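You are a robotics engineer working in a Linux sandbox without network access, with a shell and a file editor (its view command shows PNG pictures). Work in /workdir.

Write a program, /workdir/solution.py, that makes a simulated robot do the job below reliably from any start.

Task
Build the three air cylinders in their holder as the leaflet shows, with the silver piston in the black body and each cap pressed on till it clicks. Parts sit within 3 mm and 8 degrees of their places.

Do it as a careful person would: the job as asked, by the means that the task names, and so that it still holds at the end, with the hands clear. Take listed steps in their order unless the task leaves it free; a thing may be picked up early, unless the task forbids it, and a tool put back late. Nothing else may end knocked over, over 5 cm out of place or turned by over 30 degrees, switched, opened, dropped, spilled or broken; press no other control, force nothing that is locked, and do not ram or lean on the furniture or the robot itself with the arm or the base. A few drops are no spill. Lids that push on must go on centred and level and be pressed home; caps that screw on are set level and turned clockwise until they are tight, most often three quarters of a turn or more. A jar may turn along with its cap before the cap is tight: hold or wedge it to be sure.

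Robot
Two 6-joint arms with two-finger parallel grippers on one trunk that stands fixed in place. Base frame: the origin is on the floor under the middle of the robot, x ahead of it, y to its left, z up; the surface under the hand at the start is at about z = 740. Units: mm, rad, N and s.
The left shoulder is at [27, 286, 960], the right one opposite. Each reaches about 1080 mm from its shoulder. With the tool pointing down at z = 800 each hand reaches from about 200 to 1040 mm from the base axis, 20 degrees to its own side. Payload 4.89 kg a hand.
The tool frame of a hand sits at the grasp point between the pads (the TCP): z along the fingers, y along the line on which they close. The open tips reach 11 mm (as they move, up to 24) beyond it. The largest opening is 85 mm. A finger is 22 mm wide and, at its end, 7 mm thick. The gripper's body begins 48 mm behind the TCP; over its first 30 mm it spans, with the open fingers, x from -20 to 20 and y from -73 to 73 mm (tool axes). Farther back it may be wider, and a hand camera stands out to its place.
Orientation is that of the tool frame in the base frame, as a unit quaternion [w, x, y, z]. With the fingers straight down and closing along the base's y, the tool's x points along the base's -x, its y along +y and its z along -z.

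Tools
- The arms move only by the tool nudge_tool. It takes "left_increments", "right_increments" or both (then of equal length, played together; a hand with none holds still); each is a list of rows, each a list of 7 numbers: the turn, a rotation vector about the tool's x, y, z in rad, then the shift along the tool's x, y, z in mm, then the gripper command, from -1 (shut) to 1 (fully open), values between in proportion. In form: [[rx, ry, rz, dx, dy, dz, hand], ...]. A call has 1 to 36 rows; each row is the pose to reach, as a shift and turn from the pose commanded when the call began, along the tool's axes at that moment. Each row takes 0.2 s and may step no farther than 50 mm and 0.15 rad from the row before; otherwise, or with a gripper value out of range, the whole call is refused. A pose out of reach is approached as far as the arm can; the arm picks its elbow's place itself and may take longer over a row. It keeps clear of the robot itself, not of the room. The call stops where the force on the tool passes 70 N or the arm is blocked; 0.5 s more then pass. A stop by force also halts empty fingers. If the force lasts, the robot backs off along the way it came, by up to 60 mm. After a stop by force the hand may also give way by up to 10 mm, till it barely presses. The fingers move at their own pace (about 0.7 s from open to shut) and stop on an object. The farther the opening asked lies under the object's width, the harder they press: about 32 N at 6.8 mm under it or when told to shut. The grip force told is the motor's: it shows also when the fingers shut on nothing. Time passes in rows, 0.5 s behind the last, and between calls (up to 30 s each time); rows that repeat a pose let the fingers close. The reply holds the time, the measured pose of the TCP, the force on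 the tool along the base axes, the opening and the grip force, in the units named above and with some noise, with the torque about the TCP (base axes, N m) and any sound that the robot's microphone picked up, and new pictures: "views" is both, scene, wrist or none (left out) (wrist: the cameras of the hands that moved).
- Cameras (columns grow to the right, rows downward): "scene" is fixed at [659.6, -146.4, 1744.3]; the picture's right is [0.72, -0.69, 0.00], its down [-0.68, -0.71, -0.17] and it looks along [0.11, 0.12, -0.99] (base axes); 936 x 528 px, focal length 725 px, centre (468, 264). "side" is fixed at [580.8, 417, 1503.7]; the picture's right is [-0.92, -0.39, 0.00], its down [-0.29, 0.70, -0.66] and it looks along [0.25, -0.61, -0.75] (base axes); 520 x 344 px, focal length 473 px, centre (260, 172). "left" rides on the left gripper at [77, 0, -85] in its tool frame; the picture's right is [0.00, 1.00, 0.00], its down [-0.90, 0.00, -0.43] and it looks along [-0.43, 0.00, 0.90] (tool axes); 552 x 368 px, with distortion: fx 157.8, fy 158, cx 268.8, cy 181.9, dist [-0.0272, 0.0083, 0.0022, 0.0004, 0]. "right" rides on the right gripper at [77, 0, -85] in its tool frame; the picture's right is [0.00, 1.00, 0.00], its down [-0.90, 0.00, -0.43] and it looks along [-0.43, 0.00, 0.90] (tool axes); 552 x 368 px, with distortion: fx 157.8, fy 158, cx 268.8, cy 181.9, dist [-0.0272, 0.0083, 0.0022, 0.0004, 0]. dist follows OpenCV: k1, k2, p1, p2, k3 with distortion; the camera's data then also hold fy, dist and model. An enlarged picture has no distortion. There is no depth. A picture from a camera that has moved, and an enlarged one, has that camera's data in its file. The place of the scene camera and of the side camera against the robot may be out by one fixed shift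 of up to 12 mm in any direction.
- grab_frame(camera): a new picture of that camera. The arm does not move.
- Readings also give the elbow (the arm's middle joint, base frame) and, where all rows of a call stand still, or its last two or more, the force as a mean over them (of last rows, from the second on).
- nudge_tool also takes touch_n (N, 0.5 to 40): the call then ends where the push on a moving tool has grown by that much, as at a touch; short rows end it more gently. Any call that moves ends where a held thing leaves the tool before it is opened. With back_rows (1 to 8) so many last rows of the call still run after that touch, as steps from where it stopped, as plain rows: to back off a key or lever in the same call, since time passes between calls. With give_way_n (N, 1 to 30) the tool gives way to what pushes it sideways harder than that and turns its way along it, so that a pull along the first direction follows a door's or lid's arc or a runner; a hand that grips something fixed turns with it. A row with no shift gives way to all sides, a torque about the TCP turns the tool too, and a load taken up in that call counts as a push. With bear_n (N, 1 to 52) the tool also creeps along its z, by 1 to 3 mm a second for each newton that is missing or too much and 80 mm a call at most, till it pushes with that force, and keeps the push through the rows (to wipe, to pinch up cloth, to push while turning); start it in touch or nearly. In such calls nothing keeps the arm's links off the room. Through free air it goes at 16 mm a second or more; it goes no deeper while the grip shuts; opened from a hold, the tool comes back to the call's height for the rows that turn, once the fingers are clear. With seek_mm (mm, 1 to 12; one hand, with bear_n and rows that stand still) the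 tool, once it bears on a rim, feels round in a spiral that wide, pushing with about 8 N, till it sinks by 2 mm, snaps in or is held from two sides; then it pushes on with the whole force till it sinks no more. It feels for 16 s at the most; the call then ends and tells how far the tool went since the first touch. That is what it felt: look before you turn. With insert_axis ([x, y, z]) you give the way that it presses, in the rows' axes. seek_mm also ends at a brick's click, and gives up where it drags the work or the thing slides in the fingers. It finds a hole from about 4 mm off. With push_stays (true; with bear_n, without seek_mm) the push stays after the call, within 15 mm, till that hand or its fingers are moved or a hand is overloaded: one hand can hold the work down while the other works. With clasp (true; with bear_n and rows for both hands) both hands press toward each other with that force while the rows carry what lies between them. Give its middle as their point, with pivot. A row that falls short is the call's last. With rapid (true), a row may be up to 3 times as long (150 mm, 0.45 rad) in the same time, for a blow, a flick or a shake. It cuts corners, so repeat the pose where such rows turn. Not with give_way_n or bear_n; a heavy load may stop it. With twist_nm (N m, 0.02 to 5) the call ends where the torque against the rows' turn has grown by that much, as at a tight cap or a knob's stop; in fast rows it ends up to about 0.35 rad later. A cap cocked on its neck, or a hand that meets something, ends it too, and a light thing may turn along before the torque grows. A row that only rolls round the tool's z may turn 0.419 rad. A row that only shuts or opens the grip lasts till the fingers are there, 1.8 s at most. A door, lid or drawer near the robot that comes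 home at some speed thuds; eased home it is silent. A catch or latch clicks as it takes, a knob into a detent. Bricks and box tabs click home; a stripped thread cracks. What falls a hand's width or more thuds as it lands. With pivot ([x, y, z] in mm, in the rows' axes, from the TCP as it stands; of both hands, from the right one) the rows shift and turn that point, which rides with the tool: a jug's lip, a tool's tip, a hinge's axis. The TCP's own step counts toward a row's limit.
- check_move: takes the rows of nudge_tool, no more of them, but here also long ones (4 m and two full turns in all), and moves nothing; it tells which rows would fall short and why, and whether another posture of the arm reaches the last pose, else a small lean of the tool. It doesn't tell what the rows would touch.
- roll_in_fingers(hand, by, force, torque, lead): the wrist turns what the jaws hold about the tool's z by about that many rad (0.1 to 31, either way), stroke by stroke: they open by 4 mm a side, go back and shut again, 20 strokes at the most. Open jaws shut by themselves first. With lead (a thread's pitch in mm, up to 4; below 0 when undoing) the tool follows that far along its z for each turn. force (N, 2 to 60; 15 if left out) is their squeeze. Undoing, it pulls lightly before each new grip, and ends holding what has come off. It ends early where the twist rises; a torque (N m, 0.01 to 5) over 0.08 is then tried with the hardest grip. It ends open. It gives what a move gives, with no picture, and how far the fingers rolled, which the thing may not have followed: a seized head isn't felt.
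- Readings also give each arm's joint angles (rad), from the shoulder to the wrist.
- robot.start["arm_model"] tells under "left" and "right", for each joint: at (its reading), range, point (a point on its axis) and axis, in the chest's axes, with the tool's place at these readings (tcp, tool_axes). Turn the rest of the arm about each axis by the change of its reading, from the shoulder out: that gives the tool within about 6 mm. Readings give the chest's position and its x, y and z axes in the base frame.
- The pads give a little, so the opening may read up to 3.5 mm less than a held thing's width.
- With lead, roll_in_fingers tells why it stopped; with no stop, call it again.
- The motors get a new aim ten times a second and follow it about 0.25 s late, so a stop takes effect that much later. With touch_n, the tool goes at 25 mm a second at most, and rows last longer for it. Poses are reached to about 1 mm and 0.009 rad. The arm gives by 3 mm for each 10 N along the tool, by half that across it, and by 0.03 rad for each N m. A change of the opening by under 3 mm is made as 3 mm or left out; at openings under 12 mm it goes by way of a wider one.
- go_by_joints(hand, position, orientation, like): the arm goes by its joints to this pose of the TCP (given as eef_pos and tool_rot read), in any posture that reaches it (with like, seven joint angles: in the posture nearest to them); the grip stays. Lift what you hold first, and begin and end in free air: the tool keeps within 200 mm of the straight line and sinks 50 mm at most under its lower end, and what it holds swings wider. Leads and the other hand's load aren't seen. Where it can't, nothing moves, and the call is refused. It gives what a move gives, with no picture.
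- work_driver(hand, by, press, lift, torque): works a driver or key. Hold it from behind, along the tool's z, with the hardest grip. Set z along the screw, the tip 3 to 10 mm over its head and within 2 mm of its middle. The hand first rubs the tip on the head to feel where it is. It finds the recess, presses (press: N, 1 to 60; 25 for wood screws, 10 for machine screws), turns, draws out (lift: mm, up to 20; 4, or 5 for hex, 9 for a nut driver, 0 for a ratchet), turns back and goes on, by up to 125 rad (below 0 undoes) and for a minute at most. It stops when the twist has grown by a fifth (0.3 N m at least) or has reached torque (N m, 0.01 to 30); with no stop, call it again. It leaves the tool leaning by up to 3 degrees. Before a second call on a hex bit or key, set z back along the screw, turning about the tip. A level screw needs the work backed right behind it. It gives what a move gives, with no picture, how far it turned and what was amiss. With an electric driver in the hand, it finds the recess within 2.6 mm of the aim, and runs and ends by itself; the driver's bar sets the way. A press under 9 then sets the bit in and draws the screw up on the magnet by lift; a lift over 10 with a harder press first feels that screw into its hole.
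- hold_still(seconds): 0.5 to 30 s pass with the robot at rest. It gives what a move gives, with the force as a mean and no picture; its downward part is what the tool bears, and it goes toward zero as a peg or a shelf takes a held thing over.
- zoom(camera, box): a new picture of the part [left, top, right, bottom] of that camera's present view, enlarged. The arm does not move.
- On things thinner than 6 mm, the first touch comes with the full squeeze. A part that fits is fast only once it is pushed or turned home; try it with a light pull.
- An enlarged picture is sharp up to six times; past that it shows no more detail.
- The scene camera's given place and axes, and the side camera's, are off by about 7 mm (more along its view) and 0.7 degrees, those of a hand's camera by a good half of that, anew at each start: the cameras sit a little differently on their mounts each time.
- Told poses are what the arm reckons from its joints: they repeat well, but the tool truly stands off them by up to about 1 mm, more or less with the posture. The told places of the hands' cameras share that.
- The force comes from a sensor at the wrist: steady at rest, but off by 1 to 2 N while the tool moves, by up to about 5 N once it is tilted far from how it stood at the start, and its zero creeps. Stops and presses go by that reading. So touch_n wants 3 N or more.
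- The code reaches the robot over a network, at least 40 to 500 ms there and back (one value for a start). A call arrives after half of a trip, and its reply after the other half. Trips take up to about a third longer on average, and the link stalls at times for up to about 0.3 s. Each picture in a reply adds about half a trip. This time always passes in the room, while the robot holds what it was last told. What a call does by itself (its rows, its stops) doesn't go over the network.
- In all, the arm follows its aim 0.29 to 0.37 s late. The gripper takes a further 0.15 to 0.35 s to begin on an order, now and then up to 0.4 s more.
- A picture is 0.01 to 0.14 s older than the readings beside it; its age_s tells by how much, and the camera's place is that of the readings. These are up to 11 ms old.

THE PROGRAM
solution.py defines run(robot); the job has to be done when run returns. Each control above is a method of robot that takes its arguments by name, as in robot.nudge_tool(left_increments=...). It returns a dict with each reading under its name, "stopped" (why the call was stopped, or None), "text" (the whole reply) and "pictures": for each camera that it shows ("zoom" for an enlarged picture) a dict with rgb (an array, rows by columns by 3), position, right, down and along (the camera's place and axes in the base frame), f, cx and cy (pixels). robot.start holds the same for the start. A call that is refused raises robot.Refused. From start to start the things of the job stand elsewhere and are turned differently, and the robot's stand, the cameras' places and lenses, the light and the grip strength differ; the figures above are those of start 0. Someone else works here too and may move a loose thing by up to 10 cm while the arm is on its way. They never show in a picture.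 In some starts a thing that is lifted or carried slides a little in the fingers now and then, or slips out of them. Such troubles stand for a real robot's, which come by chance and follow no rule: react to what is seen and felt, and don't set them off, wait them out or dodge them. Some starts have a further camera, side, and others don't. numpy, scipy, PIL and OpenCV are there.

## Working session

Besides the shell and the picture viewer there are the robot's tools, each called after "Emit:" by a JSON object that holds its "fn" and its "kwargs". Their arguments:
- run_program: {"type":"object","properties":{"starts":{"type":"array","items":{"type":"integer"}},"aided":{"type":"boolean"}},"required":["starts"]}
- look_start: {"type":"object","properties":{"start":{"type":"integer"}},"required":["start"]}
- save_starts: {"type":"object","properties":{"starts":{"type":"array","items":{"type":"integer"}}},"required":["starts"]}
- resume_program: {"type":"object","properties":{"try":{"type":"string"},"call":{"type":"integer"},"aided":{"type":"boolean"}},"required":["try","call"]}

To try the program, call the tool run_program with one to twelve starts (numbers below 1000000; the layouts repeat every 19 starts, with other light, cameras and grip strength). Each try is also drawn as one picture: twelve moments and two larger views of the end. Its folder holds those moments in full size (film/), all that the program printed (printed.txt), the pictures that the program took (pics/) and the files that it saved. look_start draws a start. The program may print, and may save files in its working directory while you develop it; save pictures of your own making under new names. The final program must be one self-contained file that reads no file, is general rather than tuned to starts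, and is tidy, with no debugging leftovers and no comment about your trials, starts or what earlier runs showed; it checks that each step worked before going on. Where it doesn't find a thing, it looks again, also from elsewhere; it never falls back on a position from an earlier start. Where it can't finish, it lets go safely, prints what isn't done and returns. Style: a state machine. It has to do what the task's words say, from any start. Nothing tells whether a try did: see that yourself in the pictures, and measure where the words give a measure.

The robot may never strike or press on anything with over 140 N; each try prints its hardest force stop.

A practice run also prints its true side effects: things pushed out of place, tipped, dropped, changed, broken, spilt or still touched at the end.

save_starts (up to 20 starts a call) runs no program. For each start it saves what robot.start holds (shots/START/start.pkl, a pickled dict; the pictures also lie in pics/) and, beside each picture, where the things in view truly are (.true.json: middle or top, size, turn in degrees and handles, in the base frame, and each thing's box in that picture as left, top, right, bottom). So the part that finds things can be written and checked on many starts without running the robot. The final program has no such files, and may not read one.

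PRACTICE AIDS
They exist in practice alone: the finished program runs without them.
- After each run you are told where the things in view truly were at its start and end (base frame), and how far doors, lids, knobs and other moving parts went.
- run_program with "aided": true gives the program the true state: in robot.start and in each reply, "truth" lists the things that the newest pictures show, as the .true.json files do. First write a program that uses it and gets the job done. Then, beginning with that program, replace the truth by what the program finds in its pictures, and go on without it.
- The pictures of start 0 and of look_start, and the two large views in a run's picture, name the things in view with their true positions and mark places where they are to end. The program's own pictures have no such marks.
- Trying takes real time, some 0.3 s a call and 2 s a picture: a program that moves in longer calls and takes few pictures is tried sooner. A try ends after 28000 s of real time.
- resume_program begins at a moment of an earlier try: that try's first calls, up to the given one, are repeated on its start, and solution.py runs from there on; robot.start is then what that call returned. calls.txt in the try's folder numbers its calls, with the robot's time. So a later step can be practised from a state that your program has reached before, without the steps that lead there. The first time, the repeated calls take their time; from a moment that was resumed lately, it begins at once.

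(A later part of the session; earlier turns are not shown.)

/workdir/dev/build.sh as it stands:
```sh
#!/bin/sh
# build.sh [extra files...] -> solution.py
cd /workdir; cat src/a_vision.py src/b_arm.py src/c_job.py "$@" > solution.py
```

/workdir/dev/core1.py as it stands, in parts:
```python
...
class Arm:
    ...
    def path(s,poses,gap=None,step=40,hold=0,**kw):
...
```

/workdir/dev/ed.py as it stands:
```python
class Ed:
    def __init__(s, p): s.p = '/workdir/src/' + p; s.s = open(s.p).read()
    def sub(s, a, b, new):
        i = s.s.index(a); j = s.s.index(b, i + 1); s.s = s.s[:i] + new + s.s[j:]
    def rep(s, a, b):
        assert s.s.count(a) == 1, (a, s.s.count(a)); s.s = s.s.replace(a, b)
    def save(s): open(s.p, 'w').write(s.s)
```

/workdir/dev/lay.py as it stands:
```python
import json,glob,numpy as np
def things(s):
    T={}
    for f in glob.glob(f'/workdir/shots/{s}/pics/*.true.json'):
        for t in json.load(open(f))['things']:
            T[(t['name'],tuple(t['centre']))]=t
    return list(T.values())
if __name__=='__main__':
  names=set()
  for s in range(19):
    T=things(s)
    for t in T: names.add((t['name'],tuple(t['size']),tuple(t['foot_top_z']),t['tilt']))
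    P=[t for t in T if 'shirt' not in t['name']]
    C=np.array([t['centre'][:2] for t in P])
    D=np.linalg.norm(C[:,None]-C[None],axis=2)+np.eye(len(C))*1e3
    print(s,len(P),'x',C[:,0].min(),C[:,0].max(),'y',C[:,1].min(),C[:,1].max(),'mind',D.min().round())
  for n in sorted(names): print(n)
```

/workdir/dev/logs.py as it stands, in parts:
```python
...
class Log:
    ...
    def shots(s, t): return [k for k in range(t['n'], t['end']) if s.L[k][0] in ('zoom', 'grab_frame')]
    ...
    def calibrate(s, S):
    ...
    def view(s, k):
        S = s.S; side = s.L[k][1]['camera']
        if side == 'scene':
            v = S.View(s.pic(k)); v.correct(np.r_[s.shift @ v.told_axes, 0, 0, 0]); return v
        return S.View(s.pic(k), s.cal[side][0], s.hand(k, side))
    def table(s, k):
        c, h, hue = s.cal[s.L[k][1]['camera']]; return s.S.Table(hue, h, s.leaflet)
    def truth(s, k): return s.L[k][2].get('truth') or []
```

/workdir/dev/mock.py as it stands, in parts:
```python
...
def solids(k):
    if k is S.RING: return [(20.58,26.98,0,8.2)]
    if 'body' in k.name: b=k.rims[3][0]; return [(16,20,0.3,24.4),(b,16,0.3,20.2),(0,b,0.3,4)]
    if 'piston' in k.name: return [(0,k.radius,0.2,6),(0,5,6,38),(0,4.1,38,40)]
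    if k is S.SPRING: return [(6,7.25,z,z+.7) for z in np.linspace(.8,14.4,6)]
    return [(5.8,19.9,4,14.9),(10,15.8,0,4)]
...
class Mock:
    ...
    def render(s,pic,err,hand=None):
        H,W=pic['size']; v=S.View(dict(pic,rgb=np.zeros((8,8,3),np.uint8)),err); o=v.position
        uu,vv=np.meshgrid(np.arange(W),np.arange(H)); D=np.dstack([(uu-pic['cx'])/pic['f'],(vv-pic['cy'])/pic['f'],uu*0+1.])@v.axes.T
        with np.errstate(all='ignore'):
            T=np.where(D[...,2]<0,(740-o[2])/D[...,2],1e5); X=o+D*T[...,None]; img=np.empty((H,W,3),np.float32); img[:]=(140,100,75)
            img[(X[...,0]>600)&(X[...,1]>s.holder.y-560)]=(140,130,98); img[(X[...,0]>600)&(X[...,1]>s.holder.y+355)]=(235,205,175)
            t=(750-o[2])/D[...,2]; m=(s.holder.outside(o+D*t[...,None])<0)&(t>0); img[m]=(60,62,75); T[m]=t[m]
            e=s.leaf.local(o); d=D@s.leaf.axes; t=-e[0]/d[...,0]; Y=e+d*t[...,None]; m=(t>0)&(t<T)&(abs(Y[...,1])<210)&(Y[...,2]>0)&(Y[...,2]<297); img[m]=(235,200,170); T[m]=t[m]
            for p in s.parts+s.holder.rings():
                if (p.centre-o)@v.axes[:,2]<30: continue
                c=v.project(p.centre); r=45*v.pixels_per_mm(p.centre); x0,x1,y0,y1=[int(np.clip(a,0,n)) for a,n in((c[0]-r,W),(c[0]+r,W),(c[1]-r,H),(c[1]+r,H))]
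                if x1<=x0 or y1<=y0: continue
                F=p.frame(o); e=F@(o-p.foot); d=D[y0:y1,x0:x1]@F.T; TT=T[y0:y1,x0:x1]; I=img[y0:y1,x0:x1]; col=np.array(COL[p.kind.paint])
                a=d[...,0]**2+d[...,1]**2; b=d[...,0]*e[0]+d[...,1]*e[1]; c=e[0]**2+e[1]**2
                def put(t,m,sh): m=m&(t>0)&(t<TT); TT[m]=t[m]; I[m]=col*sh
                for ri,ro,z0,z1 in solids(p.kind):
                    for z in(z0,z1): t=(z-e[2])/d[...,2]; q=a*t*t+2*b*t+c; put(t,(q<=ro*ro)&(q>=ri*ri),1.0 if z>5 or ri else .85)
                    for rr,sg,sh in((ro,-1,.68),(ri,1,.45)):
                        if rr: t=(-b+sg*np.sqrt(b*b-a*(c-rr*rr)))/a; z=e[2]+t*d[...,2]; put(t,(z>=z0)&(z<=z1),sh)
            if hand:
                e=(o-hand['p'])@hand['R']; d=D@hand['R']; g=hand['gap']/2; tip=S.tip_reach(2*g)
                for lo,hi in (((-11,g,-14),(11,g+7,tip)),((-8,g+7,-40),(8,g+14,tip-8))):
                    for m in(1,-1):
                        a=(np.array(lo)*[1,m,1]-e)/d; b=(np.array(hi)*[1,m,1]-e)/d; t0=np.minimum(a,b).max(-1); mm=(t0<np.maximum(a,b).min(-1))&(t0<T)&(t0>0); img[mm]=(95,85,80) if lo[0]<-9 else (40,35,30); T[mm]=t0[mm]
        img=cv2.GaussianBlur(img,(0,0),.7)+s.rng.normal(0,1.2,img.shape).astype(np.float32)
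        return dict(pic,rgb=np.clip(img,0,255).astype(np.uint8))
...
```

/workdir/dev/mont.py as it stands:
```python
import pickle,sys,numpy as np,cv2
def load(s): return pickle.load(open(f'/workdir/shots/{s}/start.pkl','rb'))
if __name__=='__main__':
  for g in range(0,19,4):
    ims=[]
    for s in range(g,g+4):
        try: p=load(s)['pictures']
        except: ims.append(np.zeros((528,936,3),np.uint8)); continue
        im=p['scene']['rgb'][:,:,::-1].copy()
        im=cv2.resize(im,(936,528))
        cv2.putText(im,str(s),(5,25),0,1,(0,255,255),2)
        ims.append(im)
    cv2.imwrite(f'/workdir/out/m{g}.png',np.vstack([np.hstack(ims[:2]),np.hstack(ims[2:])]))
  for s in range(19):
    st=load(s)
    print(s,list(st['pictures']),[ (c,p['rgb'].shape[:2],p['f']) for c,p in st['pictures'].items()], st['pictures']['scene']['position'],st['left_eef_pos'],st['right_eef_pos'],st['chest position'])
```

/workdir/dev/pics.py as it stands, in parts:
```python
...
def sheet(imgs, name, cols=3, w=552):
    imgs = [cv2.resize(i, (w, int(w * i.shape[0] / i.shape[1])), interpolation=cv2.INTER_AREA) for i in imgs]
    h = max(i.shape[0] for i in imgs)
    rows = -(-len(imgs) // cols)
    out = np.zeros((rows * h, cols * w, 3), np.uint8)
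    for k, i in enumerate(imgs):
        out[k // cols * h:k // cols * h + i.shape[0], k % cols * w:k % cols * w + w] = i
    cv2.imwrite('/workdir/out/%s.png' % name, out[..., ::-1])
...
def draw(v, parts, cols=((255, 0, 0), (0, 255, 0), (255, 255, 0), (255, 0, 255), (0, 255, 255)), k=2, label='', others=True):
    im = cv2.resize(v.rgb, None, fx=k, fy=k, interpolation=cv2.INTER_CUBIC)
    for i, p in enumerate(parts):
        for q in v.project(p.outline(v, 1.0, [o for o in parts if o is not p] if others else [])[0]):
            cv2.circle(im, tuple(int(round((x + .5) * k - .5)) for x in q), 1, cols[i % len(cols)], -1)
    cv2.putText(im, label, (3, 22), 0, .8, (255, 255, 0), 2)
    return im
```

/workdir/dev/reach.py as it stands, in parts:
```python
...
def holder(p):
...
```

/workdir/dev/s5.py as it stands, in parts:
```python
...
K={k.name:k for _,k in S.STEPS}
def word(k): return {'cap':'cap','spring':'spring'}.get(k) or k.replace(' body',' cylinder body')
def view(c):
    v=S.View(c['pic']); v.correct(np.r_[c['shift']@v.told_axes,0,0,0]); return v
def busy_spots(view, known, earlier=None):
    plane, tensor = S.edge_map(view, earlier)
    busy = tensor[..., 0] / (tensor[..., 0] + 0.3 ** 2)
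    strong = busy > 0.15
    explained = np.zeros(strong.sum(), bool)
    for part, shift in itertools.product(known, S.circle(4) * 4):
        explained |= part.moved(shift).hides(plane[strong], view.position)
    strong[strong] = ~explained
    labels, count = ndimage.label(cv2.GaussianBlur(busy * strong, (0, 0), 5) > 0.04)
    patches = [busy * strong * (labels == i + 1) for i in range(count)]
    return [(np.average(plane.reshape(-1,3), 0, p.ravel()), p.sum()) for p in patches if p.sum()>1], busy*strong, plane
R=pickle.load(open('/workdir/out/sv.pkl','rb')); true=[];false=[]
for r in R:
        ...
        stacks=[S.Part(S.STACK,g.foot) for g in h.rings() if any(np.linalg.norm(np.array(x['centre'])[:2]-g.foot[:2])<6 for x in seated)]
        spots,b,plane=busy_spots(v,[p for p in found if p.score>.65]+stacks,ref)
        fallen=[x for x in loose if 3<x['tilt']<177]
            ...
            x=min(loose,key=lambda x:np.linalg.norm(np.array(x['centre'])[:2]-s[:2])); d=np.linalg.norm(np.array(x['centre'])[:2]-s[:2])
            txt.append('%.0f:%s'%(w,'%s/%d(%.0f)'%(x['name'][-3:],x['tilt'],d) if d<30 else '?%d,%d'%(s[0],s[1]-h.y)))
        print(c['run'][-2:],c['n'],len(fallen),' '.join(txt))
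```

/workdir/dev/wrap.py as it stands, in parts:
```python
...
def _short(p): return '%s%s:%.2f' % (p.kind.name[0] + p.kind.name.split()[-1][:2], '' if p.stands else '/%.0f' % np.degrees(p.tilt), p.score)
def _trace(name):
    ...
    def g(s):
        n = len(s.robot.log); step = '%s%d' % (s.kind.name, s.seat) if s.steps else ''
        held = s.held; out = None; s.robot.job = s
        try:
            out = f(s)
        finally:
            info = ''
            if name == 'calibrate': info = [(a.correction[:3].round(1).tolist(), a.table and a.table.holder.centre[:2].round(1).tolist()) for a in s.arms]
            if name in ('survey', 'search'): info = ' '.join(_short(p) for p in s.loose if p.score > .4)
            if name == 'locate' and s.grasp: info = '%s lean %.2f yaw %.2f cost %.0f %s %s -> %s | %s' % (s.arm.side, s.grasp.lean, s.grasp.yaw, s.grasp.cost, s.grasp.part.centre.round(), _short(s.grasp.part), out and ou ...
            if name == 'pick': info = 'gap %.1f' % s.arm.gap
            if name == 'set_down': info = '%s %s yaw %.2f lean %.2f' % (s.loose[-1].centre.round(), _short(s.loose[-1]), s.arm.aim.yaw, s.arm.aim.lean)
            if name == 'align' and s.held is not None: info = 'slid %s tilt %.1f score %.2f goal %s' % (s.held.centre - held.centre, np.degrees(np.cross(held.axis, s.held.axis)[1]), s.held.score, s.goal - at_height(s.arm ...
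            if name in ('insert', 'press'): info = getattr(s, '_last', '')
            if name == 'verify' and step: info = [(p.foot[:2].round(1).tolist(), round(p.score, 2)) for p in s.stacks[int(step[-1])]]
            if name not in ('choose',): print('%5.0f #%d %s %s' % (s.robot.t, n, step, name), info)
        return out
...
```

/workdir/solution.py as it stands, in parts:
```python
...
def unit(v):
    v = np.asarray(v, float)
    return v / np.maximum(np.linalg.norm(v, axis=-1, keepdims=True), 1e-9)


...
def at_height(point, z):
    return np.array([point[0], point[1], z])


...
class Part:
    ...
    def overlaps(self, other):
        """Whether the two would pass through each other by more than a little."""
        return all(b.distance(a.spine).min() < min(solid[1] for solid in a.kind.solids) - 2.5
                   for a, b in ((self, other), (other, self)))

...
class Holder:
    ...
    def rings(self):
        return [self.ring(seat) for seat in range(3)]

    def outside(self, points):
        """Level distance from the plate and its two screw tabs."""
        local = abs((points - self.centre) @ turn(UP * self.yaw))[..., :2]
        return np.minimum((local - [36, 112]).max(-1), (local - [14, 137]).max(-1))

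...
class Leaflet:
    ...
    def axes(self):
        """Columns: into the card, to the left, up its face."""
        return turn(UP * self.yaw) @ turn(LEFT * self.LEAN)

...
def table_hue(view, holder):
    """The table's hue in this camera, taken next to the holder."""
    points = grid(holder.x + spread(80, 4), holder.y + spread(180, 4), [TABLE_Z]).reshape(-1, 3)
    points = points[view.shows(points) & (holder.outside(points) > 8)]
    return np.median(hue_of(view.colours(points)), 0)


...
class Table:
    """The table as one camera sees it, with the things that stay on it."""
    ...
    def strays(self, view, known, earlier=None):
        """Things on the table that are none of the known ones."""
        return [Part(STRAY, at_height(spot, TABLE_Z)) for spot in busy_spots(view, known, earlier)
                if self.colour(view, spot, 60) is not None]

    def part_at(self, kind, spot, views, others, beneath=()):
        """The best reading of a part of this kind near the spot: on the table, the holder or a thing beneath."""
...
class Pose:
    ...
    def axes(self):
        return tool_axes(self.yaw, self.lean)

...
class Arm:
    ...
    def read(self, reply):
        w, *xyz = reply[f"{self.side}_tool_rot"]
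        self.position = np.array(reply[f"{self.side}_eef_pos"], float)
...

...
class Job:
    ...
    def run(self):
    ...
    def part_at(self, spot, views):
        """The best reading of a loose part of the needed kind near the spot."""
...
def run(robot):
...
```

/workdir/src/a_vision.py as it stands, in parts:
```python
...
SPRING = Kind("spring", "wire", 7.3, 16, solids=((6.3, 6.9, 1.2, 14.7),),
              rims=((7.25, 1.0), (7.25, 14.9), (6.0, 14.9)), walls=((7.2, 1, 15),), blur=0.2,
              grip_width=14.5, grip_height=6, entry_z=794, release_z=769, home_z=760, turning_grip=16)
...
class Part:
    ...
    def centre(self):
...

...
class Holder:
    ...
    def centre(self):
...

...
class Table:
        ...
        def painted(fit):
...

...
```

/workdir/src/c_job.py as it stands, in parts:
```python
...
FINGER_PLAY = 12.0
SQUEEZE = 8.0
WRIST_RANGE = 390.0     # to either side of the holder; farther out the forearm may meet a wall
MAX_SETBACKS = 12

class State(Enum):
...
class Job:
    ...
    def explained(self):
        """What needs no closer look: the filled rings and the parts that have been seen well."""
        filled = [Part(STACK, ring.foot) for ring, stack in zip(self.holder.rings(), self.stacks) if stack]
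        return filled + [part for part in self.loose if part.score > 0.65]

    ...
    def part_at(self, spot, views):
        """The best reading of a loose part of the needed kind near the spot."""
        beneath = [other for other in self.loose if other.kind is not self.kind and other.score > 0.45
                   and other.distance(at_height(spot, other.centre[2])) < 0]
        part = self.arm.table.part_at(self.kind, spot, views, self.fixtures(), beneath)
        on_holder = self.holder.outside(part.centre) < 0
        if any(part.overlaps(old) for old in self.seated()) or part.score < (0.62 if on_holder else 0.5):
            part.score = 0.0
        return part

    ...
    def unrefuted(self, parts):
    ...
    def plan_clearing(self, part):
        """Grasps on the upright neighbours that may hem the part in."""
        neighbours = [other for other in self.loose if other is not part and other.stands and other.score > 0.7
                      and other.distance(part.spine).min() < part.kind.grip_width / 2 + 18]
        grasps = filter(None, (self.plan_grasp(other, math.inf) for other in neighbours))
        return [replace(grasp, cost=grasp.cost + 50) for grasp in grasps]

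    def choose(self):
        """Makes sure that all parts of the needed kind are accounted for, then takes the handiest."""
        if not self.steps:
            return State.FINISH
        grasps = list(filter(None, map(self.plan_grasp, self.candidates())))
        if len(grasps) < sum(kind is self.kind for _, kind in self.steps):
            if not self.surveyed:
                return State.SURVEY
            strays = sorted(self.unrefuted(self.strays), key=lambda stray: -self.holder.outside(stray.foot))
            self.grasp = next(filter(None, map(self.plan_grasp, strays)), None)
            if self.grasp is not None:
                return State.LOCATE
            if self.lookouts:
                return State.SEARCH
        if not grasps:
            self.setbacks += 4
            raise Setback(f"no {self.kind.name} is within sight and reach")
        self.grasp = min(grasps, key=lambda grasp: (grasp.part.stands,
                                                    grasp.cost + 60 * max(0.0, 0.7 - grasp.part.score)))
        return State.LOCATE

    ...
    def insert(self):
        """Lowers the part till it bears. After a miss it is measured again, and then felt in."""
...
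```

View /workdir/out/fits.png

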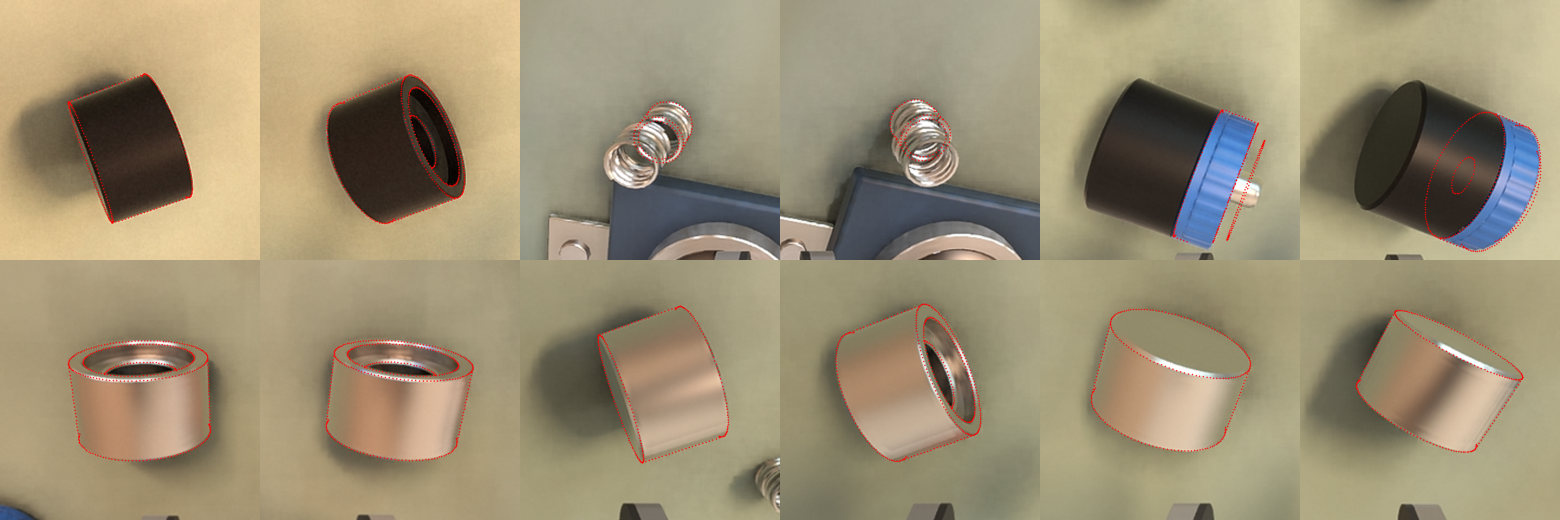

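```bash
cd /workdir/dev; python - <<'E'
s=open('s5.py').read()
i=s.index('def busy_spots'); j=s.index('R=pickle')
s=s[:i]+s[j:]
s=s.replace("spots,b,plane=busy_spots(v,[p for p in found if p.score>.65]+stacks,ref)","spots=[(p.foot,100) for p in S.Table(S.table_hue(v,h),h,lf).strays(v,[p for p in found if p.score>.65]+stacks,ref)]").replace("'%.0f:%s'%(w,","'%s'%(")
open('s5.py','w').write(s)
E
python s5.py > ../out/s5.txt; cut -c1-100 ../out/s5.txt | paste - - | head -c 3500
cat > s7.py <<'E'
"""part_at aimed at the holder where nothing loose lies"""
from logs import *
import solution as S
from multiprocessing import Pool
K={k.name:k for _,k in S.STEPS}
def word(k): return {'cap':'cap','spring':'spring'}.get(k) or k.replace(' body',' cylinder body')
def one(run):
    cv2.setNumThreads(1); g=Log(run).calibrate(S); out=[]; seen=set()
    for t in g.T:
        if t['state']!='locate' or len(g.shots(t))<2: continue
        ks=g.shots(t)[:2]; vs=[g.view(k) for k in ks]
        rays=[v.axes@S.unit([(276-v.middle[0])/v.focal,(184-v.middle[1])/v.focal,1]) for v in vs]
        spot=np.mean([v.position+r*(752-v.position[2])/r[2] for v,r in zip(vs,rays)],0)
        tr=list({str(x):x for k in ks for x in g.truth(k)}.values())
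        sit=lambda x: abs(x['centre'][0]-840)<3 and x['tilt']<3 and g.holder.outside(np.array(x['centre']))<0
        if any(word(t['kind']) in x['name'] and np.linalg.norm(np.array(x['centre'])[:2]-spot[:2])<28 and not sit(x) for x in tr): continue
        key=(t['kind'],tuple(np.round(spot/25)))
        if key in seen: continue
        seen.add(key)
        seated=[S.Part(K[n],S.at_height(x['centre'],x['foot_top_z'][0])) for x in tr for n in K if word(n) in x['name'] and sit(x)]
        p=g.table(ks[0]).part_at(K[t['kind']],spot,vs,[*g.table(ks[0]).holder.rings(),*seated])
        out.append('%s#%d %s out %.0f tilt %.0f %.2f%s'%(run[-2:],t['n'],t['kind'],g.holder.outside(p.centre),np.degrees(p.tilt),p.score,' ovl'*any(p.overlaps(o) for o in seated)))
    return out
with Pool(2) as P:
    for r in P.map(one,['007_start%d'%i for i in range(30,36)],1): print(' | '.join(r))
E
python s7.py
```

```text
30 71 0 ody/180(4)	30 192 1 ton/99(1)
30 358 0 	30 405 0 
30 445 0 ing/0(4)	30 480 1 ing/90(1)
30 524 1 ing/90(4)	30 550 1 ing/90(4)
30 606 1 ing/90(4)	30 635 1 
30 704 1 cap/0(10)	30 751 1 cap/180(4)
30 787 2 cap/90(5)	31 53 0 ?878,32 ody/0(8)
31 129 1 ton/99(6) ?879,40	31 253 1 ton/0(4) ton/69(4) ?880,40
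31 294 0 ton/0(4) ton/0(9) ?879,39	31 339 1 ton/99(3) ?879,40
31 449 0 ing/0(3) ?880,39	31 662 1 ing/90(6) ?879,40
31 700 1 cap/0(13) ing/90(6) ?879,40	31 733 2 ing/90(6) cap/11(10) ?879,40
32 53 0 ody/0(8)	32 80 0 ody/0(6)
32 126 0 ody/0(26) ton/0(22)	32 202 1 ton/95(4)
32 502 1 ton/95(4)	32 525 1 ton/95(4)
32 566 1 ton/95(4)	33 53 0 ody/0(4)
33 114 0 ?895,-224	33 163 1 ton/99(4)
33 242 0 	33 330 0 
33 376 0 cap/0(23)	33 430 0 cap/180(5)
33 469 1 cap/90(10)	33 566 1 cap/90(9) ?879,-30
33 678 5 cap/90(9) ody/90(2) ?875,-32	34 56 1 ody/33(2)
34 142 0 ton/0(10) ?801,-49 ?876,46	34 185 1 ?801,-49 ?876,46 ton/95(10)
34 254 1 ?801,-49 ton/99(8) ?876,46	34 281 1 ton/99(6) ?801,-49 ?876,46
34 419 1 ton/99(6) ?801,-49 ?876,46	34 506 1 cap/180(24) ing/0(6) ton/99(6) ?802,-47 ?878,47
35 86 0 ody/180(13) ?800,-30	35 289 1 ing/0(7) ody/90(13) ?800,-30
35 366 2 ing/0(7) ody/90(13) ?800,-30 ton/99(1)	35 415 3 ing/0(7) ody/90(13) ?800,-30 ton/99(1) ton/95(8)
35 502 2 ody/90(13) ?800,-30 ton/99(1)	
30#211 black piston out -33 tilt 65 0.57 ovl | 30#223 black piston out -27 tilt 46 0.39 ovl | 30#512 spring out -27 tilt 0 0.47 ovl | 30#516 spring out -15 tilt 90 0.18 ovl | 30#658 spring out -20 tilt 90 0.32 ovl | 30#684 spring out -21 tilt 90 0.33 ovl
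31#146 black piston out -32 tilt 156 0.94 ovl | 31#282 silver piston out -34 tilt 159 0.55 ovl | 31#356 black piston out -31 tilt 76 0.35 ovl | 31#466 spring out -20 tilt 90 0.54 ovl | 31#491 spring out -15 tilt 90 0.45 ovl | 31#495 spring out -31 tilt 90 0.29 ovl | 31#519 spring out -33 tilt 90 0.27 ovl | 31#523 spring out -30 tilt 90 0.23 ovl | 31#529 spring out -20 tilt 90 0.24 ovl | 31#541 spring out 116 tilt 90 0.02 | 31#547 spring out 87 tilt 90 0.00 | 31#551 spring out 94 tilt 90 0.07 | 31#555 spring out 87 tilt 90 0.00 | 31#561 spring out -30 tilt 0 0.70 ovl | 31#592 spring out -12 tilt 90 0.05 ovl | 31#597 spring out -17 tilt 90 0.29 ovl
32#219 silver piston out -24 tilt 59 0.47 ovl | 32#241 silver piston out 108 tilt 58 0.53 | 32#245 silver piston out 41 tilt 96 0.30 | 32#250 silver piston out 125 tilt 62 0.36 | 32#255 silver piston out -30 tilt 14 0.00 ovl | 32#261 silver piston out -4 tilt 60 0.34 | 32#267 silver piston out -29 tilt 54 0.57 ovl | 32#292 silver piston out -6 tilt 91 0.38 | 32#296 silver piston out -30 tilt 157 0.51 ovl | 32#332 silver piston out 131 tilt 109 0.37 | 32#375 silver piston out -16 tilt 76 0.32 ovl
33#517 cap out 402 tilt 105 0.21 | 33#583 cap out -34 tilt 29 0.74 ovl | 33#724 cap out -31 tilt 153 0.37 ovl

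35#102 silver body out -35 tilt 169 0.56 | 35#130 silver body out -36 tilt 180 0.03 ovl | 35#173 silver body out 5 tilt 75 0.32 | 35#177 silver body out 133 tilt 180 0.95 | 35#195 silver body out -25 tilt 144 0.49 | 35#201 silver body out 195 tilt 68 0.19 | 35#207 silver body out 132 tilt 0 0.00 | 35#214 silver body out -33 tilt 29 0.27 ovl | 35#222 silver body out 109 tilt 0 0.00 | 35#227 silver body out 107 tilt 0 0.00 | 35#238 silver body out 225 tilt 116 0.26 | 35#242 silver body out 188 tilt 93 0.29 | 35#250 silver body out 107 tilt 0 0.00 | 35#257 silver body out 218 tilt 69 0.12 | 35#261 silver body out 196 tilt 66 0.22 | 35#270 silver body out 326 tilt 98 0.07 | 35#274 silver body out 222 tilt 83 0.31 | 35#280 silver body out 344 tilt 127 0.05 | 35#429 silver piston out 118 tilt 0 0.00 | 35#435 silver piston out -12 tilt 119 0.34 | 35#452 silver piston out -34 tilt 164 0.31 ovl
```

```bash
cd /workdir; python - <<'E'
s=open('dev/wrap.py').read()
s=s.replace("""info = ' '.join(_short(p) for p in s.loose if p.score > .4)""","""info = ' '.join(_short(p) for p in s.loose if p.score > .4) + ' | strays ' + ' '.join(str(p.foot[:2].round()) for p in s.strays)""")
s=s.replace("""%s %s -> %s | %s' % (s.arm.side, s.grasp.lean, s.grasp.yaw, s.grasp.cost, s.grasp.part.centre.round(), _short(s.grasp.part), out and out.name, ' '.join('%.0f:%.2f' % (np.degrees(p.tilt), p.score) for p in getattr(s.arm.table, 'fits', [])))""","""%s %s%s -> %s' % (s.arm.side, s.grasp.lean, s.grasp.yaw, s.grasp.cost, s.grasp.part.centre.round(), _short(s.grasp.part), ' LENGTHWISE' * bool(s.grasp.is_lengthwise), out and out.name)""")
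open('dev/wrap.py','w').write(s)
E
sh dev/build.sh dev/wrap.py; sed -i "s/K={k.name:k for k in S.KINDS}/K={k.name:k for _,k in S.STEPS}/" dev/mock.py; cd dev
(timeout 560 python -u mock.py 3 "[('drop',1,'down'),('drop',7,'side'),('drop',13,'side')]" > ../out/m1.txt 2>&1 &  timeout 560 python -u mock.py 13 "[('move',2,850),('drop',5,'side'),('slide',8,(2,3,.1))]" > ../out/m2.txt 2>&1; wait); for m in m1 m2; do grep -v -E "insert off|pick gap|verify|align slid|snap|press" ../out/$m.txt | cut -c1-140 | head -48; done
```

```text
    5 #1 red body0 find_holder 
   38 #4 red body0 calibrate [([0.4, -0.5, 2.0], [840.0, -106.0]), ([3.9, 2.8, -2.0], [840.0, -106.0])]
   43 #25 red body0 survey cca:0.97 rbo:0.84 bbo:0.84 sbo:0.83 cca:0.81 cca:0.81 bpi:0.80 bpi:0.80 ssp:0.84 ssp:0.75 spi:0.69 ssp:0.60 | str
   49 #37 red body0 locate right lean 0.00 yaw 0.75 cost 0 [713. 185. 752.] rbo:0.87 -> PICK
   MOCK: fell red body [688.69 108.74 764.8 ] [-0. -0. -1.]
      #45 ['stopped: the thing left the tool']
Setback in align: the thing left the tool
   58 #46 red body0 recover 
   63 #49 red body0 survey cca:0.97 bbo:0.83 sbo:0.83 cca:0.82 cca:0.81 rbo:0.66 bpi:0.81 bpi:0.81 ssp:0.84 ssp:0.72 spi:0.69 ssp:0.59 | str
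   69 #61 red body0 locate right lean 0.60 yaw 0.60 cost 51 [689. 109. 752.] rbo/180:0.98 -> PICK
   85 #69 red body0 set_down [670.  44. 760.] rbo/90:0.70 yaw -0.55 lean -0.97
   94 #73 red body0 locate left lean 0.60 yaw -0.55 cost 10 [670.  44. 760.] rbo/90:0.94 -> PICK
  110 #82 red body0 set_down [670.  44. 752.] rbo:0.70 yaw -1.35 lean -0.97
  115 #86 red body0 locate left lean 0.00 yaw -0.55 cost 0 [670.  44. 752.] rbo:0.87 -> PICK
  136 #102 black body1 locate left lean 0.15 yaw -0.33 cost 9 [828. 156. 752.] bbo:0.87 -> PICK
  162 #118 silver body2 locate right lean 0.00 yaw 0.09 cost 0 [ 768. -358.  752.] sbo:0.88 -> PICK
  183 #135 black piston0 locate right lean 0.00 yaw 0.16 cost 0 [ 921. -278.  760.] bpi:0.93 -> PICK
   MOCK: fell black piston [ 914.   -287.31  751.21] [ 0.02  0.99 -0.15]
      #143 ['stopped: the thing left the tool']
Setback in align: the thing left the tool
  192 #144 black piston0 recover 
  196 #147 black piston0 survey cca:0.97 cca:0.81 cca:0.81 bpi:0.80 ssp:0.81 ssp:0.72 spi:0.69 ssp:0.62 | strays [ 912. -266.]
  202 #159 black piston0 locate right lean 0.00 yaw 1.55 cost 43 [ 914. -268.  748.] bpi/99:0.88 -> PICK
  219 #167 black piston0 set_down [ 670. -376.  748.] bpi/98:0.70 yaw 0.07 lean 0.01
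  222 #171 black piston0 locate right lean -0.90 yaw 0.07 cost 12 [ 670. -376.  748.] bpi/99:0.90 -> PICK
  238 #179 black piston0 set_down [ 670. -376.  760.] bpi:0.70 yaw 0.07 lean 0.83
  242 #183 black piston0 locate right lean 0.00 yaw 0.07 cost 0 [ 670. -376.  760.] bpi:0.92 -> PICK
  264 #199 silver piston1 locate right lean 0.00 yaw 0.42 cost 0 [885. -55. 760.] spi:0.82 -> PICK
  291 #215 black piston2 locate left lean 0.30 yaw -0.40 cost 18 [918.  62. 760.] bpi:0.94 -> PICK
  319 #232 spring0 locate right lean 0.00 yaw 0.10 cost 2 [ 905. -339.  748.] ssp:0.86 -> CHOOSE
  323 #237 spring0 survey cca:0.97 cca:0.81 cca:0.80 ssp:0.81 ssp:0.71 ssp:0.59 | strays 
  327 #249 spring0 search cca:0.97 cca:0.81 cca:0.80 ssp:0.81 ssp:0.71 ssp:0.59 | strays 
  329 #251 spring0 search cca:0.97 cca:0.96 cca:0.83 ssp:0.81 ssp:0.71 ssp:0.59 | strays 
  331 #253 spring0 search cca:0.97 cca:0.96 cca:0.83 ssp:0.81 ssp:0.71 ssp:0.59 | strays 
  333 #255 spring0 search cca:0.95 cca:0.94 cca:0.87 ssp:0.81 ssp:0.71 ssp:0.59 | strays 
  335 #257 spring0 search cca:0.95 cca:0.94 cca:0.87 ssp:0.81 ssp:0.71 ssp:0.59 | strays 
  338 #259 spring0 search cca:0.95 cca:0.94 cca:0.87 ssp:0.71 ssp:0.59 ssp:0.57 | strays 
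  339 #261 spring0 search cca:0.95 cca:0.94 cca:0.87 ssp:0.59 ssp:0.57 ssp/90:0.54 | strays 
  347 #263 spring0 search cca:0.95 cca:0.94 cca:0.87 ssp:0.57 ssp/90:0.54 ssp:0.45 | strays 
  349 #266 spring0 search cca:0.95 cca:0.94 cca:0.87 ssp:0.57 ssp/90:0.54 ssp:0.45 | strays 
  356 #268 spring0 search cca:0.95 cca:0.94 cca:0.87 ssp/90:0.54 ssp:0.45 ssp:0.44 | strays 
  363 #271 spring0 search cca:0.96 cca:0.94 cca:0.87 ssp/90:0.54 ssp:0.45 ssp:0.44 | strays 
  370 #274 spring0 search cca:0.96 cca:0.94 cca:0.87 ssp/90:0.54 ssp:0.45 ssp:0.44 | strays 
  378 #277 spring0 search cca:0.96 cca:0.94 cca:0.87 ssp/90:0.54 ssp:0.45 ssp:0.44 | strays 
  386 #280 spring0 search cca:0.96 cca:0.94 cca:0.87 ssp/90:0.54 ssp:0.45 ssp:0.44 | strays 
  388 #283 spring0 search cca:0.96 cca:0.94 cca:0.87 ssp/90:0.54 ssp:0.45 ssp:0.44 | strays 
  396 #285 spring0 search cca:0.96 cca:0.94 cca:0.87 ssp/90:0.54 ssp:0.45 ssp:0.44 | strays 
  397 #288 spring0 search cca:0.96 cca:0.94 cca:0.87 ssp/90:0.54 ssp:0.45 ssp:0.44 | strays 
    5 #1 red body0 find_holder 
   39 #4 red body0 calibrate [([0.4, -0.4, 2.0], [840.0, -164.0]), ([3.9, 2.8, -2.0], [840.0, -164.0])]
   43 #25 red body0 survey cca:0.95 cca:0.94 cca:0.89 bbo:0.84 rbo:0.84 sbo:0.81 bpi:0.80 bpi:0.78 spi:0.82 ssp:0.67 spi:0.56 ssp:0.56 | str
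   51 #41 red body0 locate left lean 0.35 yaw -0.33 cost 21 [992.  96. 752.] rbo:0.88 -> PICK
   78 #58 black body1 locate right lean 0.00 yaw 0.70 cost 0 [718. 136. 752.] bbo:0.87 -> PICK
   MOCK: moved silver body
   99 #75 silver body2 locate right lean 0.00 yaw 0.35 cost 0 [ 731. -177.  752.] sbo:0.81 -> CHOOSE
  103 #79 silver body2 locate right lean 0.00 yaw 0.26 cost 0 [ 720. -245.  752.] sbo:0.88 -> PICK
  122 #95 black piston0 locate right lean 0.00 yaw 0.12 cost 0 [ 833. -327.  760.] bpi:0.92 -> PICK
  143 #111 silver piston1 locate right lean 0.00 yaw 0.57 cost 0 [780.  41. 760.] spi:0.92 -> PICK
   MOCK: fell silver piston [737.38  66.48 748.93] [-0.88  0.46 -0.09]
      #119 ['stopped: the thing left the tool']
Setback in align: the thing left the tool
  153 #120 silver piston1 recover 
  157 #123 silver piston1 survey cca:0.95 cca:0.95 cca:0.88 bpi:0.78 ssp:0.68 spi:0.56 ssp:0.56 | strays [723.  72.]
  163 #139 silver piston1 locate right lean 0.00 yaw 1.25 cost 1 [819.  15. 759.] spi/16:0.50 -> PICK
Setback in pick: the silver piston is not in the fingers
  172 #147 silver piston1 recover 
  176 #150 silver piston1 survey cca:0.95 cca:0.95 cca:0.89 bpi:0.78 ssp:0.68 spi:0.56 ssp:0.55 | strays [723.  72.]
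  183 #166 silver piston1 locate right lean 0.10 yaw 0.02 cost 1 [819.  14. 758.] spi/17:0.51 -> PICK
Setback in pick: the silver piston is not in the fingers
  192 #174 silver piston1 recover 
  196 #177 silver piston1 survey cca:0.95 cca:0.94 cca:0.88 bpi:0.78 ssp:0.68 spi:0.56 ssp:0.55 | strays [723.  72.]
  202 #193 silver piston1 locate right lean 0.10 yaw -0.31 cost 2 [819.  15. 759.] spi/16:0.52 -> PICK
Setback in pick: the silver piston is not in the fingers
  212 #201 silver piston1 recover 
  216 #204 silver piston1 survey cca:0.95 cca:0.94 cca:0.88 bpi:0.78 ssp:0.67 spi:0.56 ssp:0.56 | strays [723.  72.]
  223 #220 silver piston1 locate right lean 0.30 yaw 1.27 cost 3 [819.  15. 759.] spi/16:0.51 -> PICK
Setback in pick: the silver piston is not in the fingers
  232 #228 silver piston1 recover 
  236 #231 silver piston1 survey cca:0.95 cca:0.95 cca:0.88 bpi:0.78 ssp:0.68 spi:0.56 ssp:0.56 | strays [722.  72.]
  242 #247 silver piston1 locate right lean 0.00 yaw 0.51 cost 0 [826.  13. 760.] spi:0.56 -> CHOOSE
  246 #251 silver piston1 locate right lean 0.60 yaw -0.48 cost 14 [720.  76. 747.] spi/95:0.88 -> PICK
  262 #259 silver piston1 set_down [670.  16. 760.] spi:0.70 yaw -0.58 lean -1.06
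  268 #263 silver piston1 locate right lean 0.00 yaw 0.62 cost 0 [670.  16. 760.] spi:0.92 -> PICK
  289 #279 black piston2 locate right lean 0.00 yaw 0.31 cost 0 [ 904. -152.  760.] bpi:0.93 -> PICK
   MOCK: slid
  309 #295 spring0 survey cca:0.95 cca:0.94 cca:0.89 ssp:0.71 ssp:0.59 ssp:0.53 | strays 
  315 #311 spring0 locate right lean 0.00 yaw -0.09 cost 0 [ 781. -484.  748.] ssp:0.71 -> CHOOSE
  318 #315 spring0 search cca:0.97 cca:0.94 cca:0.89 ssp:0.59 ssp:0.53 | strays 
  320 #317 spring0 search cca:0.97 cca:0.94 cca:0.89 ssp:0.59 ssp:0.53 | strays 
  321 #319 spring0 search cca:0.97 cca:0.94 cca:0.89 ssp:0.59 ssp:0.53 | strays 
  324 #321 spring0 search cca:0.97 cca:0.95 cca:0.94 ssp:0.59 ssp:0.53 | strays 
  326 #323 spring0 search cca:0.97 cca:0.95 cca:0.94 ssp:0.59 ssp:0.53 | strays 
  328 #325 spring0 search cca:0.97 cca:0.95 cca:0.94 ssp:0.59 ssp:0.53 ssp:0.50 | strays 
  330 #327 spring0 search cca:0.97 cca:0.95 cca:0.94 ssp:0.59 ssp:0.53 ssp:0.50 | strays 
  338 #329 spring0 search cca:0.97 cca:0.95 cca:0.93 ssp:0.60 ssp/90:0.52 ssp:0.50 | strays 
  340 #332 spring0 search cca:0.97 cca:0.95 cca:0.95 ssp:0.63 ssp/90:0.52 ssp:0.50 | strays 
```

```bash
cd /workdir; python - <<'E'
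import sys; sys.path.insert(0,'dev')
from ed import Ed
e=Ed('c_job.py')
e.rep('''        on_holder = self.holder.outside(part.centre) < 0
        if any(part.overlaps(old) for old in self.seated()) or part.score < (0.62 if on_holder else 0.5):
''','''        least = 0.52 if self.kind is SPRING and self.holder.outside(part.centre) > 0 else 0.6
        if part.score < least or any(part.overlaps(old) for old in self.seated()):
''')
e.sub('''        if len(grasps) < sum(kind is self.kind''','''        if not grasps:''','''        needed = sum(kind is self.kind for _, kind in self.steps)
        if len(grasps) < needed and not self.surveyed:
            return State.SURVEY
        if sum(grasp.part.score > SURE for grasp in grasps) < needed:
            strays = sorted(self.unrefuted(self.strays), key=lambda stray: -self.holder.outside(stray.foot))
            self.grasp = next(filter(None, map(self.plan_grasp, strays)), None)
            if self.grasp is not None:
                return State.LOCATE
        if len(grasps) < needed and self.lookouts:
            return State.SEARCH
''')
e.rep("if part.score > 0.65]","if part.score > SURE]")
e.rep("and other.score > 0.7\n","and other.score > SURE\n")
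e.rep("SQUEEZE = 8.0\n","SQUEEZE = 8.0\nSURE = 0.65             # the score of a reading that is seldom wrong\n")
e.save()
s=open('dev/mock.py').read()
s=s.replace("if k is S.SPRING: return [(6,7.25,z,z+.7) for z in np.linspace(.8,14.4,6)]","if k is S.SPRING: return [(6,7.25,.9,15)]")
s=s.replace("z=e[2]+t*d[...,2]; put(t,(z>=z0)&(z<=z1),sh)","z=e[2]+t*d[...,2]; put(t,(z>=z0)&(z<=z1),sh); p.kind is S.SPRING and put(t-1e-4,(z>=z0)&(z<=z1)&(z%2.4<1.2),sh*1.7)")
open('dev/mock.py','w').write(s)
E
sh dev/build.sh dev/wrap.py; cd dev
(timeout 570 python -u mock.py 3 "[('drop',7,'side'),('drop',12,'side')]" > ../out/m1.txt 2>&1 &  timeout 570 python -u mock.py 13 "[('drop',5,'side'),('slide',8,(2,3,.1)),('drop',12,'down')]" > ../out/m2.txt 2>&1; wait); for m in m1 m2; do grep -v -E "insert off|pick gap|verify|align slid|snap|press|cost .?. \[.*\] ...:0.[89]. -> PICK" ../out/$m.txt | cut -c1-120 | head -28; done
```

```text
    5 #1 red body0 find_holder 
   38 #4 red body0 calibrate [([0.4, -0.5, 2.0], [840.0, -106.0]), ([3.9, 2.8, -2.0], [840.0, -106.0])]
   43 #25 red body0 survey cca:0.97 rbo:0.84 bbo:0.84 sbo:0.83 cca:0.81 cca:0.81 ssp:1.01 ssp:1.00 bpi:0.80 bpi:0.80 ssp
  192 #136 spring0 locate left lean 0.00 yaw -0.40 cost 0 [819. 102. 748.] ssp:1.10 -> CHOOSE
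  197 #140 spring0 survey cca:0.98 cca:0.81 cca:0.81 ssp:1.01 ssp:1.01 ssp:0.87 | strays 
  200 #152 spring0 search cca:0.98 cca:0.81 cca:0.81 ssp:1.01 ssp:1.01 ssp:0.87 | strays 
  202 #154 spring0 search cca:0.98 cca:0.95 cca:0.83 ssp:1.01 ssp:1.01 ssp:0.87 | strays 
  204 #156 spring0 search cca:0.98 cca:0.95 cca:0.83 ssp:1.01 ssp:1.01 ssp:0.87 | strays 
  206 #158 spring0 search cca:0.95 cca:0.94 cca:0.87 ssp:1.01 ssp:1.01 ssp:0.87 | strays 
  208 #160 spring0 search cca:0.95 cca:0.94 cca:0.87 ssp:1.01 ssp:1.01 ssp:0.87 | strays 
  211 #162 spring0 search cca:0.95 cca:0.94 cca:0.87 ssp:1.01 ssp:0.92 ssp:0.87 | strays 
  213 #164 spring0 search cca:0.95 cca:0.94 cca:0.87 ssp:1.01 ssp:0.92 ssp:0.72 | strays 
  221 #166 spring0 search cca:0.95 cca:0.94 cca:0.87 ssp:0.92 ssp:0.91 ssp:0.72 | strays 
  222 #169 spring0 search cca:0.95 cca:0.94 cca:0.87 ssp:0.92 ssp:0.91 ssp:0.72 ssp/90:0.59 | strays 
  227 #171 spring0 locate left lean 0.20 yaw 0.00 cost 42 [1006.  253.  747.] ssp/90:0.59 -> CHOOSE
  234 #175 spring0 search cca:0.95 cca:0.94 cca:0.87 ssp:0.91 ssp:0.86 ssp:0.72 ssp/90:0.59 | strays 
  241 #178 spring0 search cca:0.96 cca:0.94 cca:0.87 ssp:0.91 ssp:0.86 ssp:0.72 ssp/90:0.59 | strays 
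  248 #181 spring0 search cca:0.96 cca:0.94 cca:0.87 ssp:0.91 ssp:0.86 ssp:0.72 ssp/90:0.59 | strays 
  256 #184 spring0 search cca:0.96 cca:0.94 cca:0.87 ssp:0.91 ssp:0.86 ssp:0.72 ssp/90:0.59 | strays 
  264 #187 spring0 search cca:0.96 cca:0.94 cca:0.87 ssp:0.91 ssp:0.86 ssp:0.72 ssp/90:0.59 | strays 
  266 #190 spring0 search cca:0.96 cca:0.94 cca:0.87 ssp:0.91 ssp:0.86 ssp:0.72 ssp/90:0.59 | strays 
  274 #192 spring0 search cca:0.96 cca:0.94 cca:0.87 ssp:0.91 ssp:0.86 ssp:0.72 ssp/90:0.59 | strays 
  275 #195 spring0 search cca:0.96 cca:0.94 cca:0.87 ssp:0.91 ssp:0.86 ssp:0.72 ssp/90:0.59 | strays 
  283 #197 spring0 search cca:0.96 cca:0.94 cca:0.87 ssp:0.91 ssp:0.86 ssp:0.72 ssp/90:0.59 | strays 
  285 #200 spring0 search cca:0.96 cca:0.94 cca:0.87 ssp:0.91 ssp:0.86 ssp:0.72 ssp/90:0.59 | strays 
  292 #202 spring0 search cca:0.96 cca:0.94 cca:0.87 ssp:0.91 ssp:0.86 ssp:0.72 ssp/90:0.59 | strays 
  294 #205 spring0 search cca:0.96 cca:0.94 cca:0.87 ssp:0.91 ssp:0.86 ssp:0.72 ssp/90:0.59 | strays 
  303 #207 spring0 locate right lean 0.00 yaw 0.18 cost 2 [ 720. -297.  748.] ssp:0.86 -> CHOOSE
    5 #1 red body0 find_holder 
   39 #4 red body0 calibrate [([0.4, -0.4, 2.0], [840.0, -164.0]), ([3.9, 2.8, -2.0], [840.0, -164.0])]
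   43 #25 red body0 survey cca:0.95 cca:0.94 cca:0.89 bbo:0.84 rbo:0.84 sbo:0.81 ssp:1.02 ssp:0.93 bpi:0.80 bpi:0.78 spi
   MOCK: fell silver piston [752.83  61.72 748.93] [ 0.16 -0.98 -0.09]
      #115 ['stopped: the thing left the tool']
Setback in align: the thing left the tool
  149 #116 silver piston1 recover 
  153 #119 silver piston1 survey cca:0.95 cca:0.94 cca:0.89 ssp:1.02 ssp:0.93 bpi:0.78 ssp:0.84 | strays [757.  41.]
  159 #135 silver piston1 locate right lean 0.60 yaw 1.73 cost 14 [756.  42. 747.] spi/95:0.87 -> PICK
  178 #143 silver piston1 set_down [670.  16. 760.] spi:0.70 yaw -0.58 lean -1.06
   MOCK: slid
  226 #180 spring0 locate right lean 0.00 yaw 0.52 cost 0 [823.  14. 748.] ssp:1.06 -> CHOOSE
  230 #184 spring0 survey cca:0.95 cca:0.94 cca:0.88 ssp:1.02 ssp:0.93 ssp:0.84 | strays 
  234 #200 spring0 search cca:0.95 cca:0.94 cca:0.88 ssp:1.02 ssp:0.93 ssp:0.84 | strays 
  236 #202 spring0 search cca:0.95 cca:0.94 cca:0.89 ssp:1.02 ssp:0.93 ssp:0.84 | strays 
  237 #204 spring0 search cca:0.95 cca:0.94 cca:0.89 ssp:1.02 ssp:0.93 ssp:0.84 | strays 
  240 #206 spring0 search cca:0.96 cca:0.95 cca:0.94 ssp:1.02 ssp:0.93 ssp:0.84 | strays 
  242 #208 spring0 search cca:0.96 cca:0.95 cca:0.94 ssp:1.02 ssp:0.93 ssp:0.84 | strays 
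  244 #210 spring0 search cca:0.96 cca:0.95 cca:0.94 ssp:1.02 ssp:0.93 ssp:0.65 | strays 
  246 #212 spring0 search cca:0.96 cca:0.95 cca:0.94 ssp:1.02 ssp:0.93 ssp:0.65 | strays 
  254 #214 spring0 search cca:0.96 cca:0.95 cca:0.93 ssp:0.90 ssp:0.72 ssp:0.65 | strays 
  256 #217 spring0 search cca:0.96 cca:0.95 cca:0.95 ssp:1.08 ssp:0.90 ssp:0.65 | strays 
  263 #219 spring0 search cca:0.96 cca:0.95 cca:0.95 ssp:1.08 ssp:0.90 ssp:0.49 | strays 
  270 #222 spring0 search cca:0.96 cca:0.95 cca:0.95 ssp:1.08 ssp:0.90 ssp:0.49 | strays 
  278 #225 spring0 search cca:0.96 cca:0.95 cca:0.95 ssp:1.08 ssp:0.90 ssp:0.49 | strays 
  286 #228 spring0 search cca:0.96 cca:0.95 cca:0.95 ssp:1.08 ssp:0.90 ssp:0.49 | strays 
  294 #231 spring0 search cca:0.96 cca:0.95 cca:0.94 ssp:1.08 ssp:0.98 ssp:0.90 | strays 
  296 #234 spring0 search cca:0.96 cca:0.95 cca:0.94 ssp:1.08 ssp:0.98 ssp:0.90 | strays 
```

```bash
cd /workdir/dev; cat > s8.py <<'E'
from mock import *
from pics import sheet,draw
m=Mock(3); j=S.Job(m); j.steps=j.steps[6:]
f=S.fit_spring
def g(places,views,others,painted):
    def p(fit):
        r=painted(fit); print('fit',fit.centre.round(1),round(fit.tilt,2),round(fit.score,2),round(r.score,2)); return r
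    r=f(places,views,others,p); print(places,[q.centre for q in m.parts if q.kind is S.SPRING]); sheet([draw(v,[r]) for v in views],'fits',2,500); raise SystemExit
S.fit_spring=g
j.run()
E
python s8.py
```

```text
Traceback (most recent call last):
  File "/workdir/dev/s8.py", line 10, in <module>
    j.run()
    ~~~~~^^
  File "/workdir/solution.py", line 1030, in run
    state = getattr(self, state.name.lower())()
  File "/workdir/solution.py", line 1623, in g
    n = len(s.robot.log); step = '%s%d' % (s.kind.name, s.seat) if s.steps else ''
            ^^^^^^^^^^^
AttributeError: 'Mock' object has no attribute 'log'
```

```bash
cd /workdir/dev; sed -i 's/j=S.Job(m)/j=S.Job(S._Spy(m))/' s8.py; python s8.py | tail -4
```

```text
fit [ 720. -297.  748.] 0.0 1.17 0.51
fit [ 720.  -296.9  747.5] 1.57 0.62 0.32
[array([ 720.03, -296.99,  740.  ])] [array([819., 102., 748.]), array([ 720., -297.,  748.]), array([ 905., -339.,  748.])]
   48 #37 spring0 locate right lean 0.00 yaw 0.19 cost 0 [ 720. -295.  748.] ssp:1.00 -> None
```

View /workdir/out/fits.png

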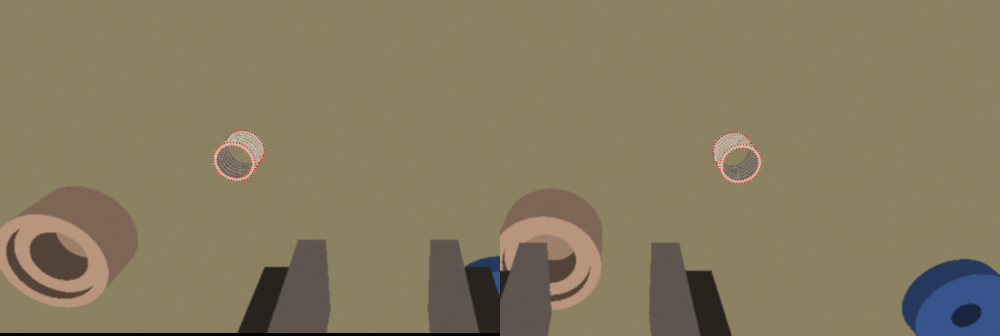

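```bash
cd /workdir; sh dev/build.sh dev/wrap.py dev/inject.py
```

```text
(no output)
```

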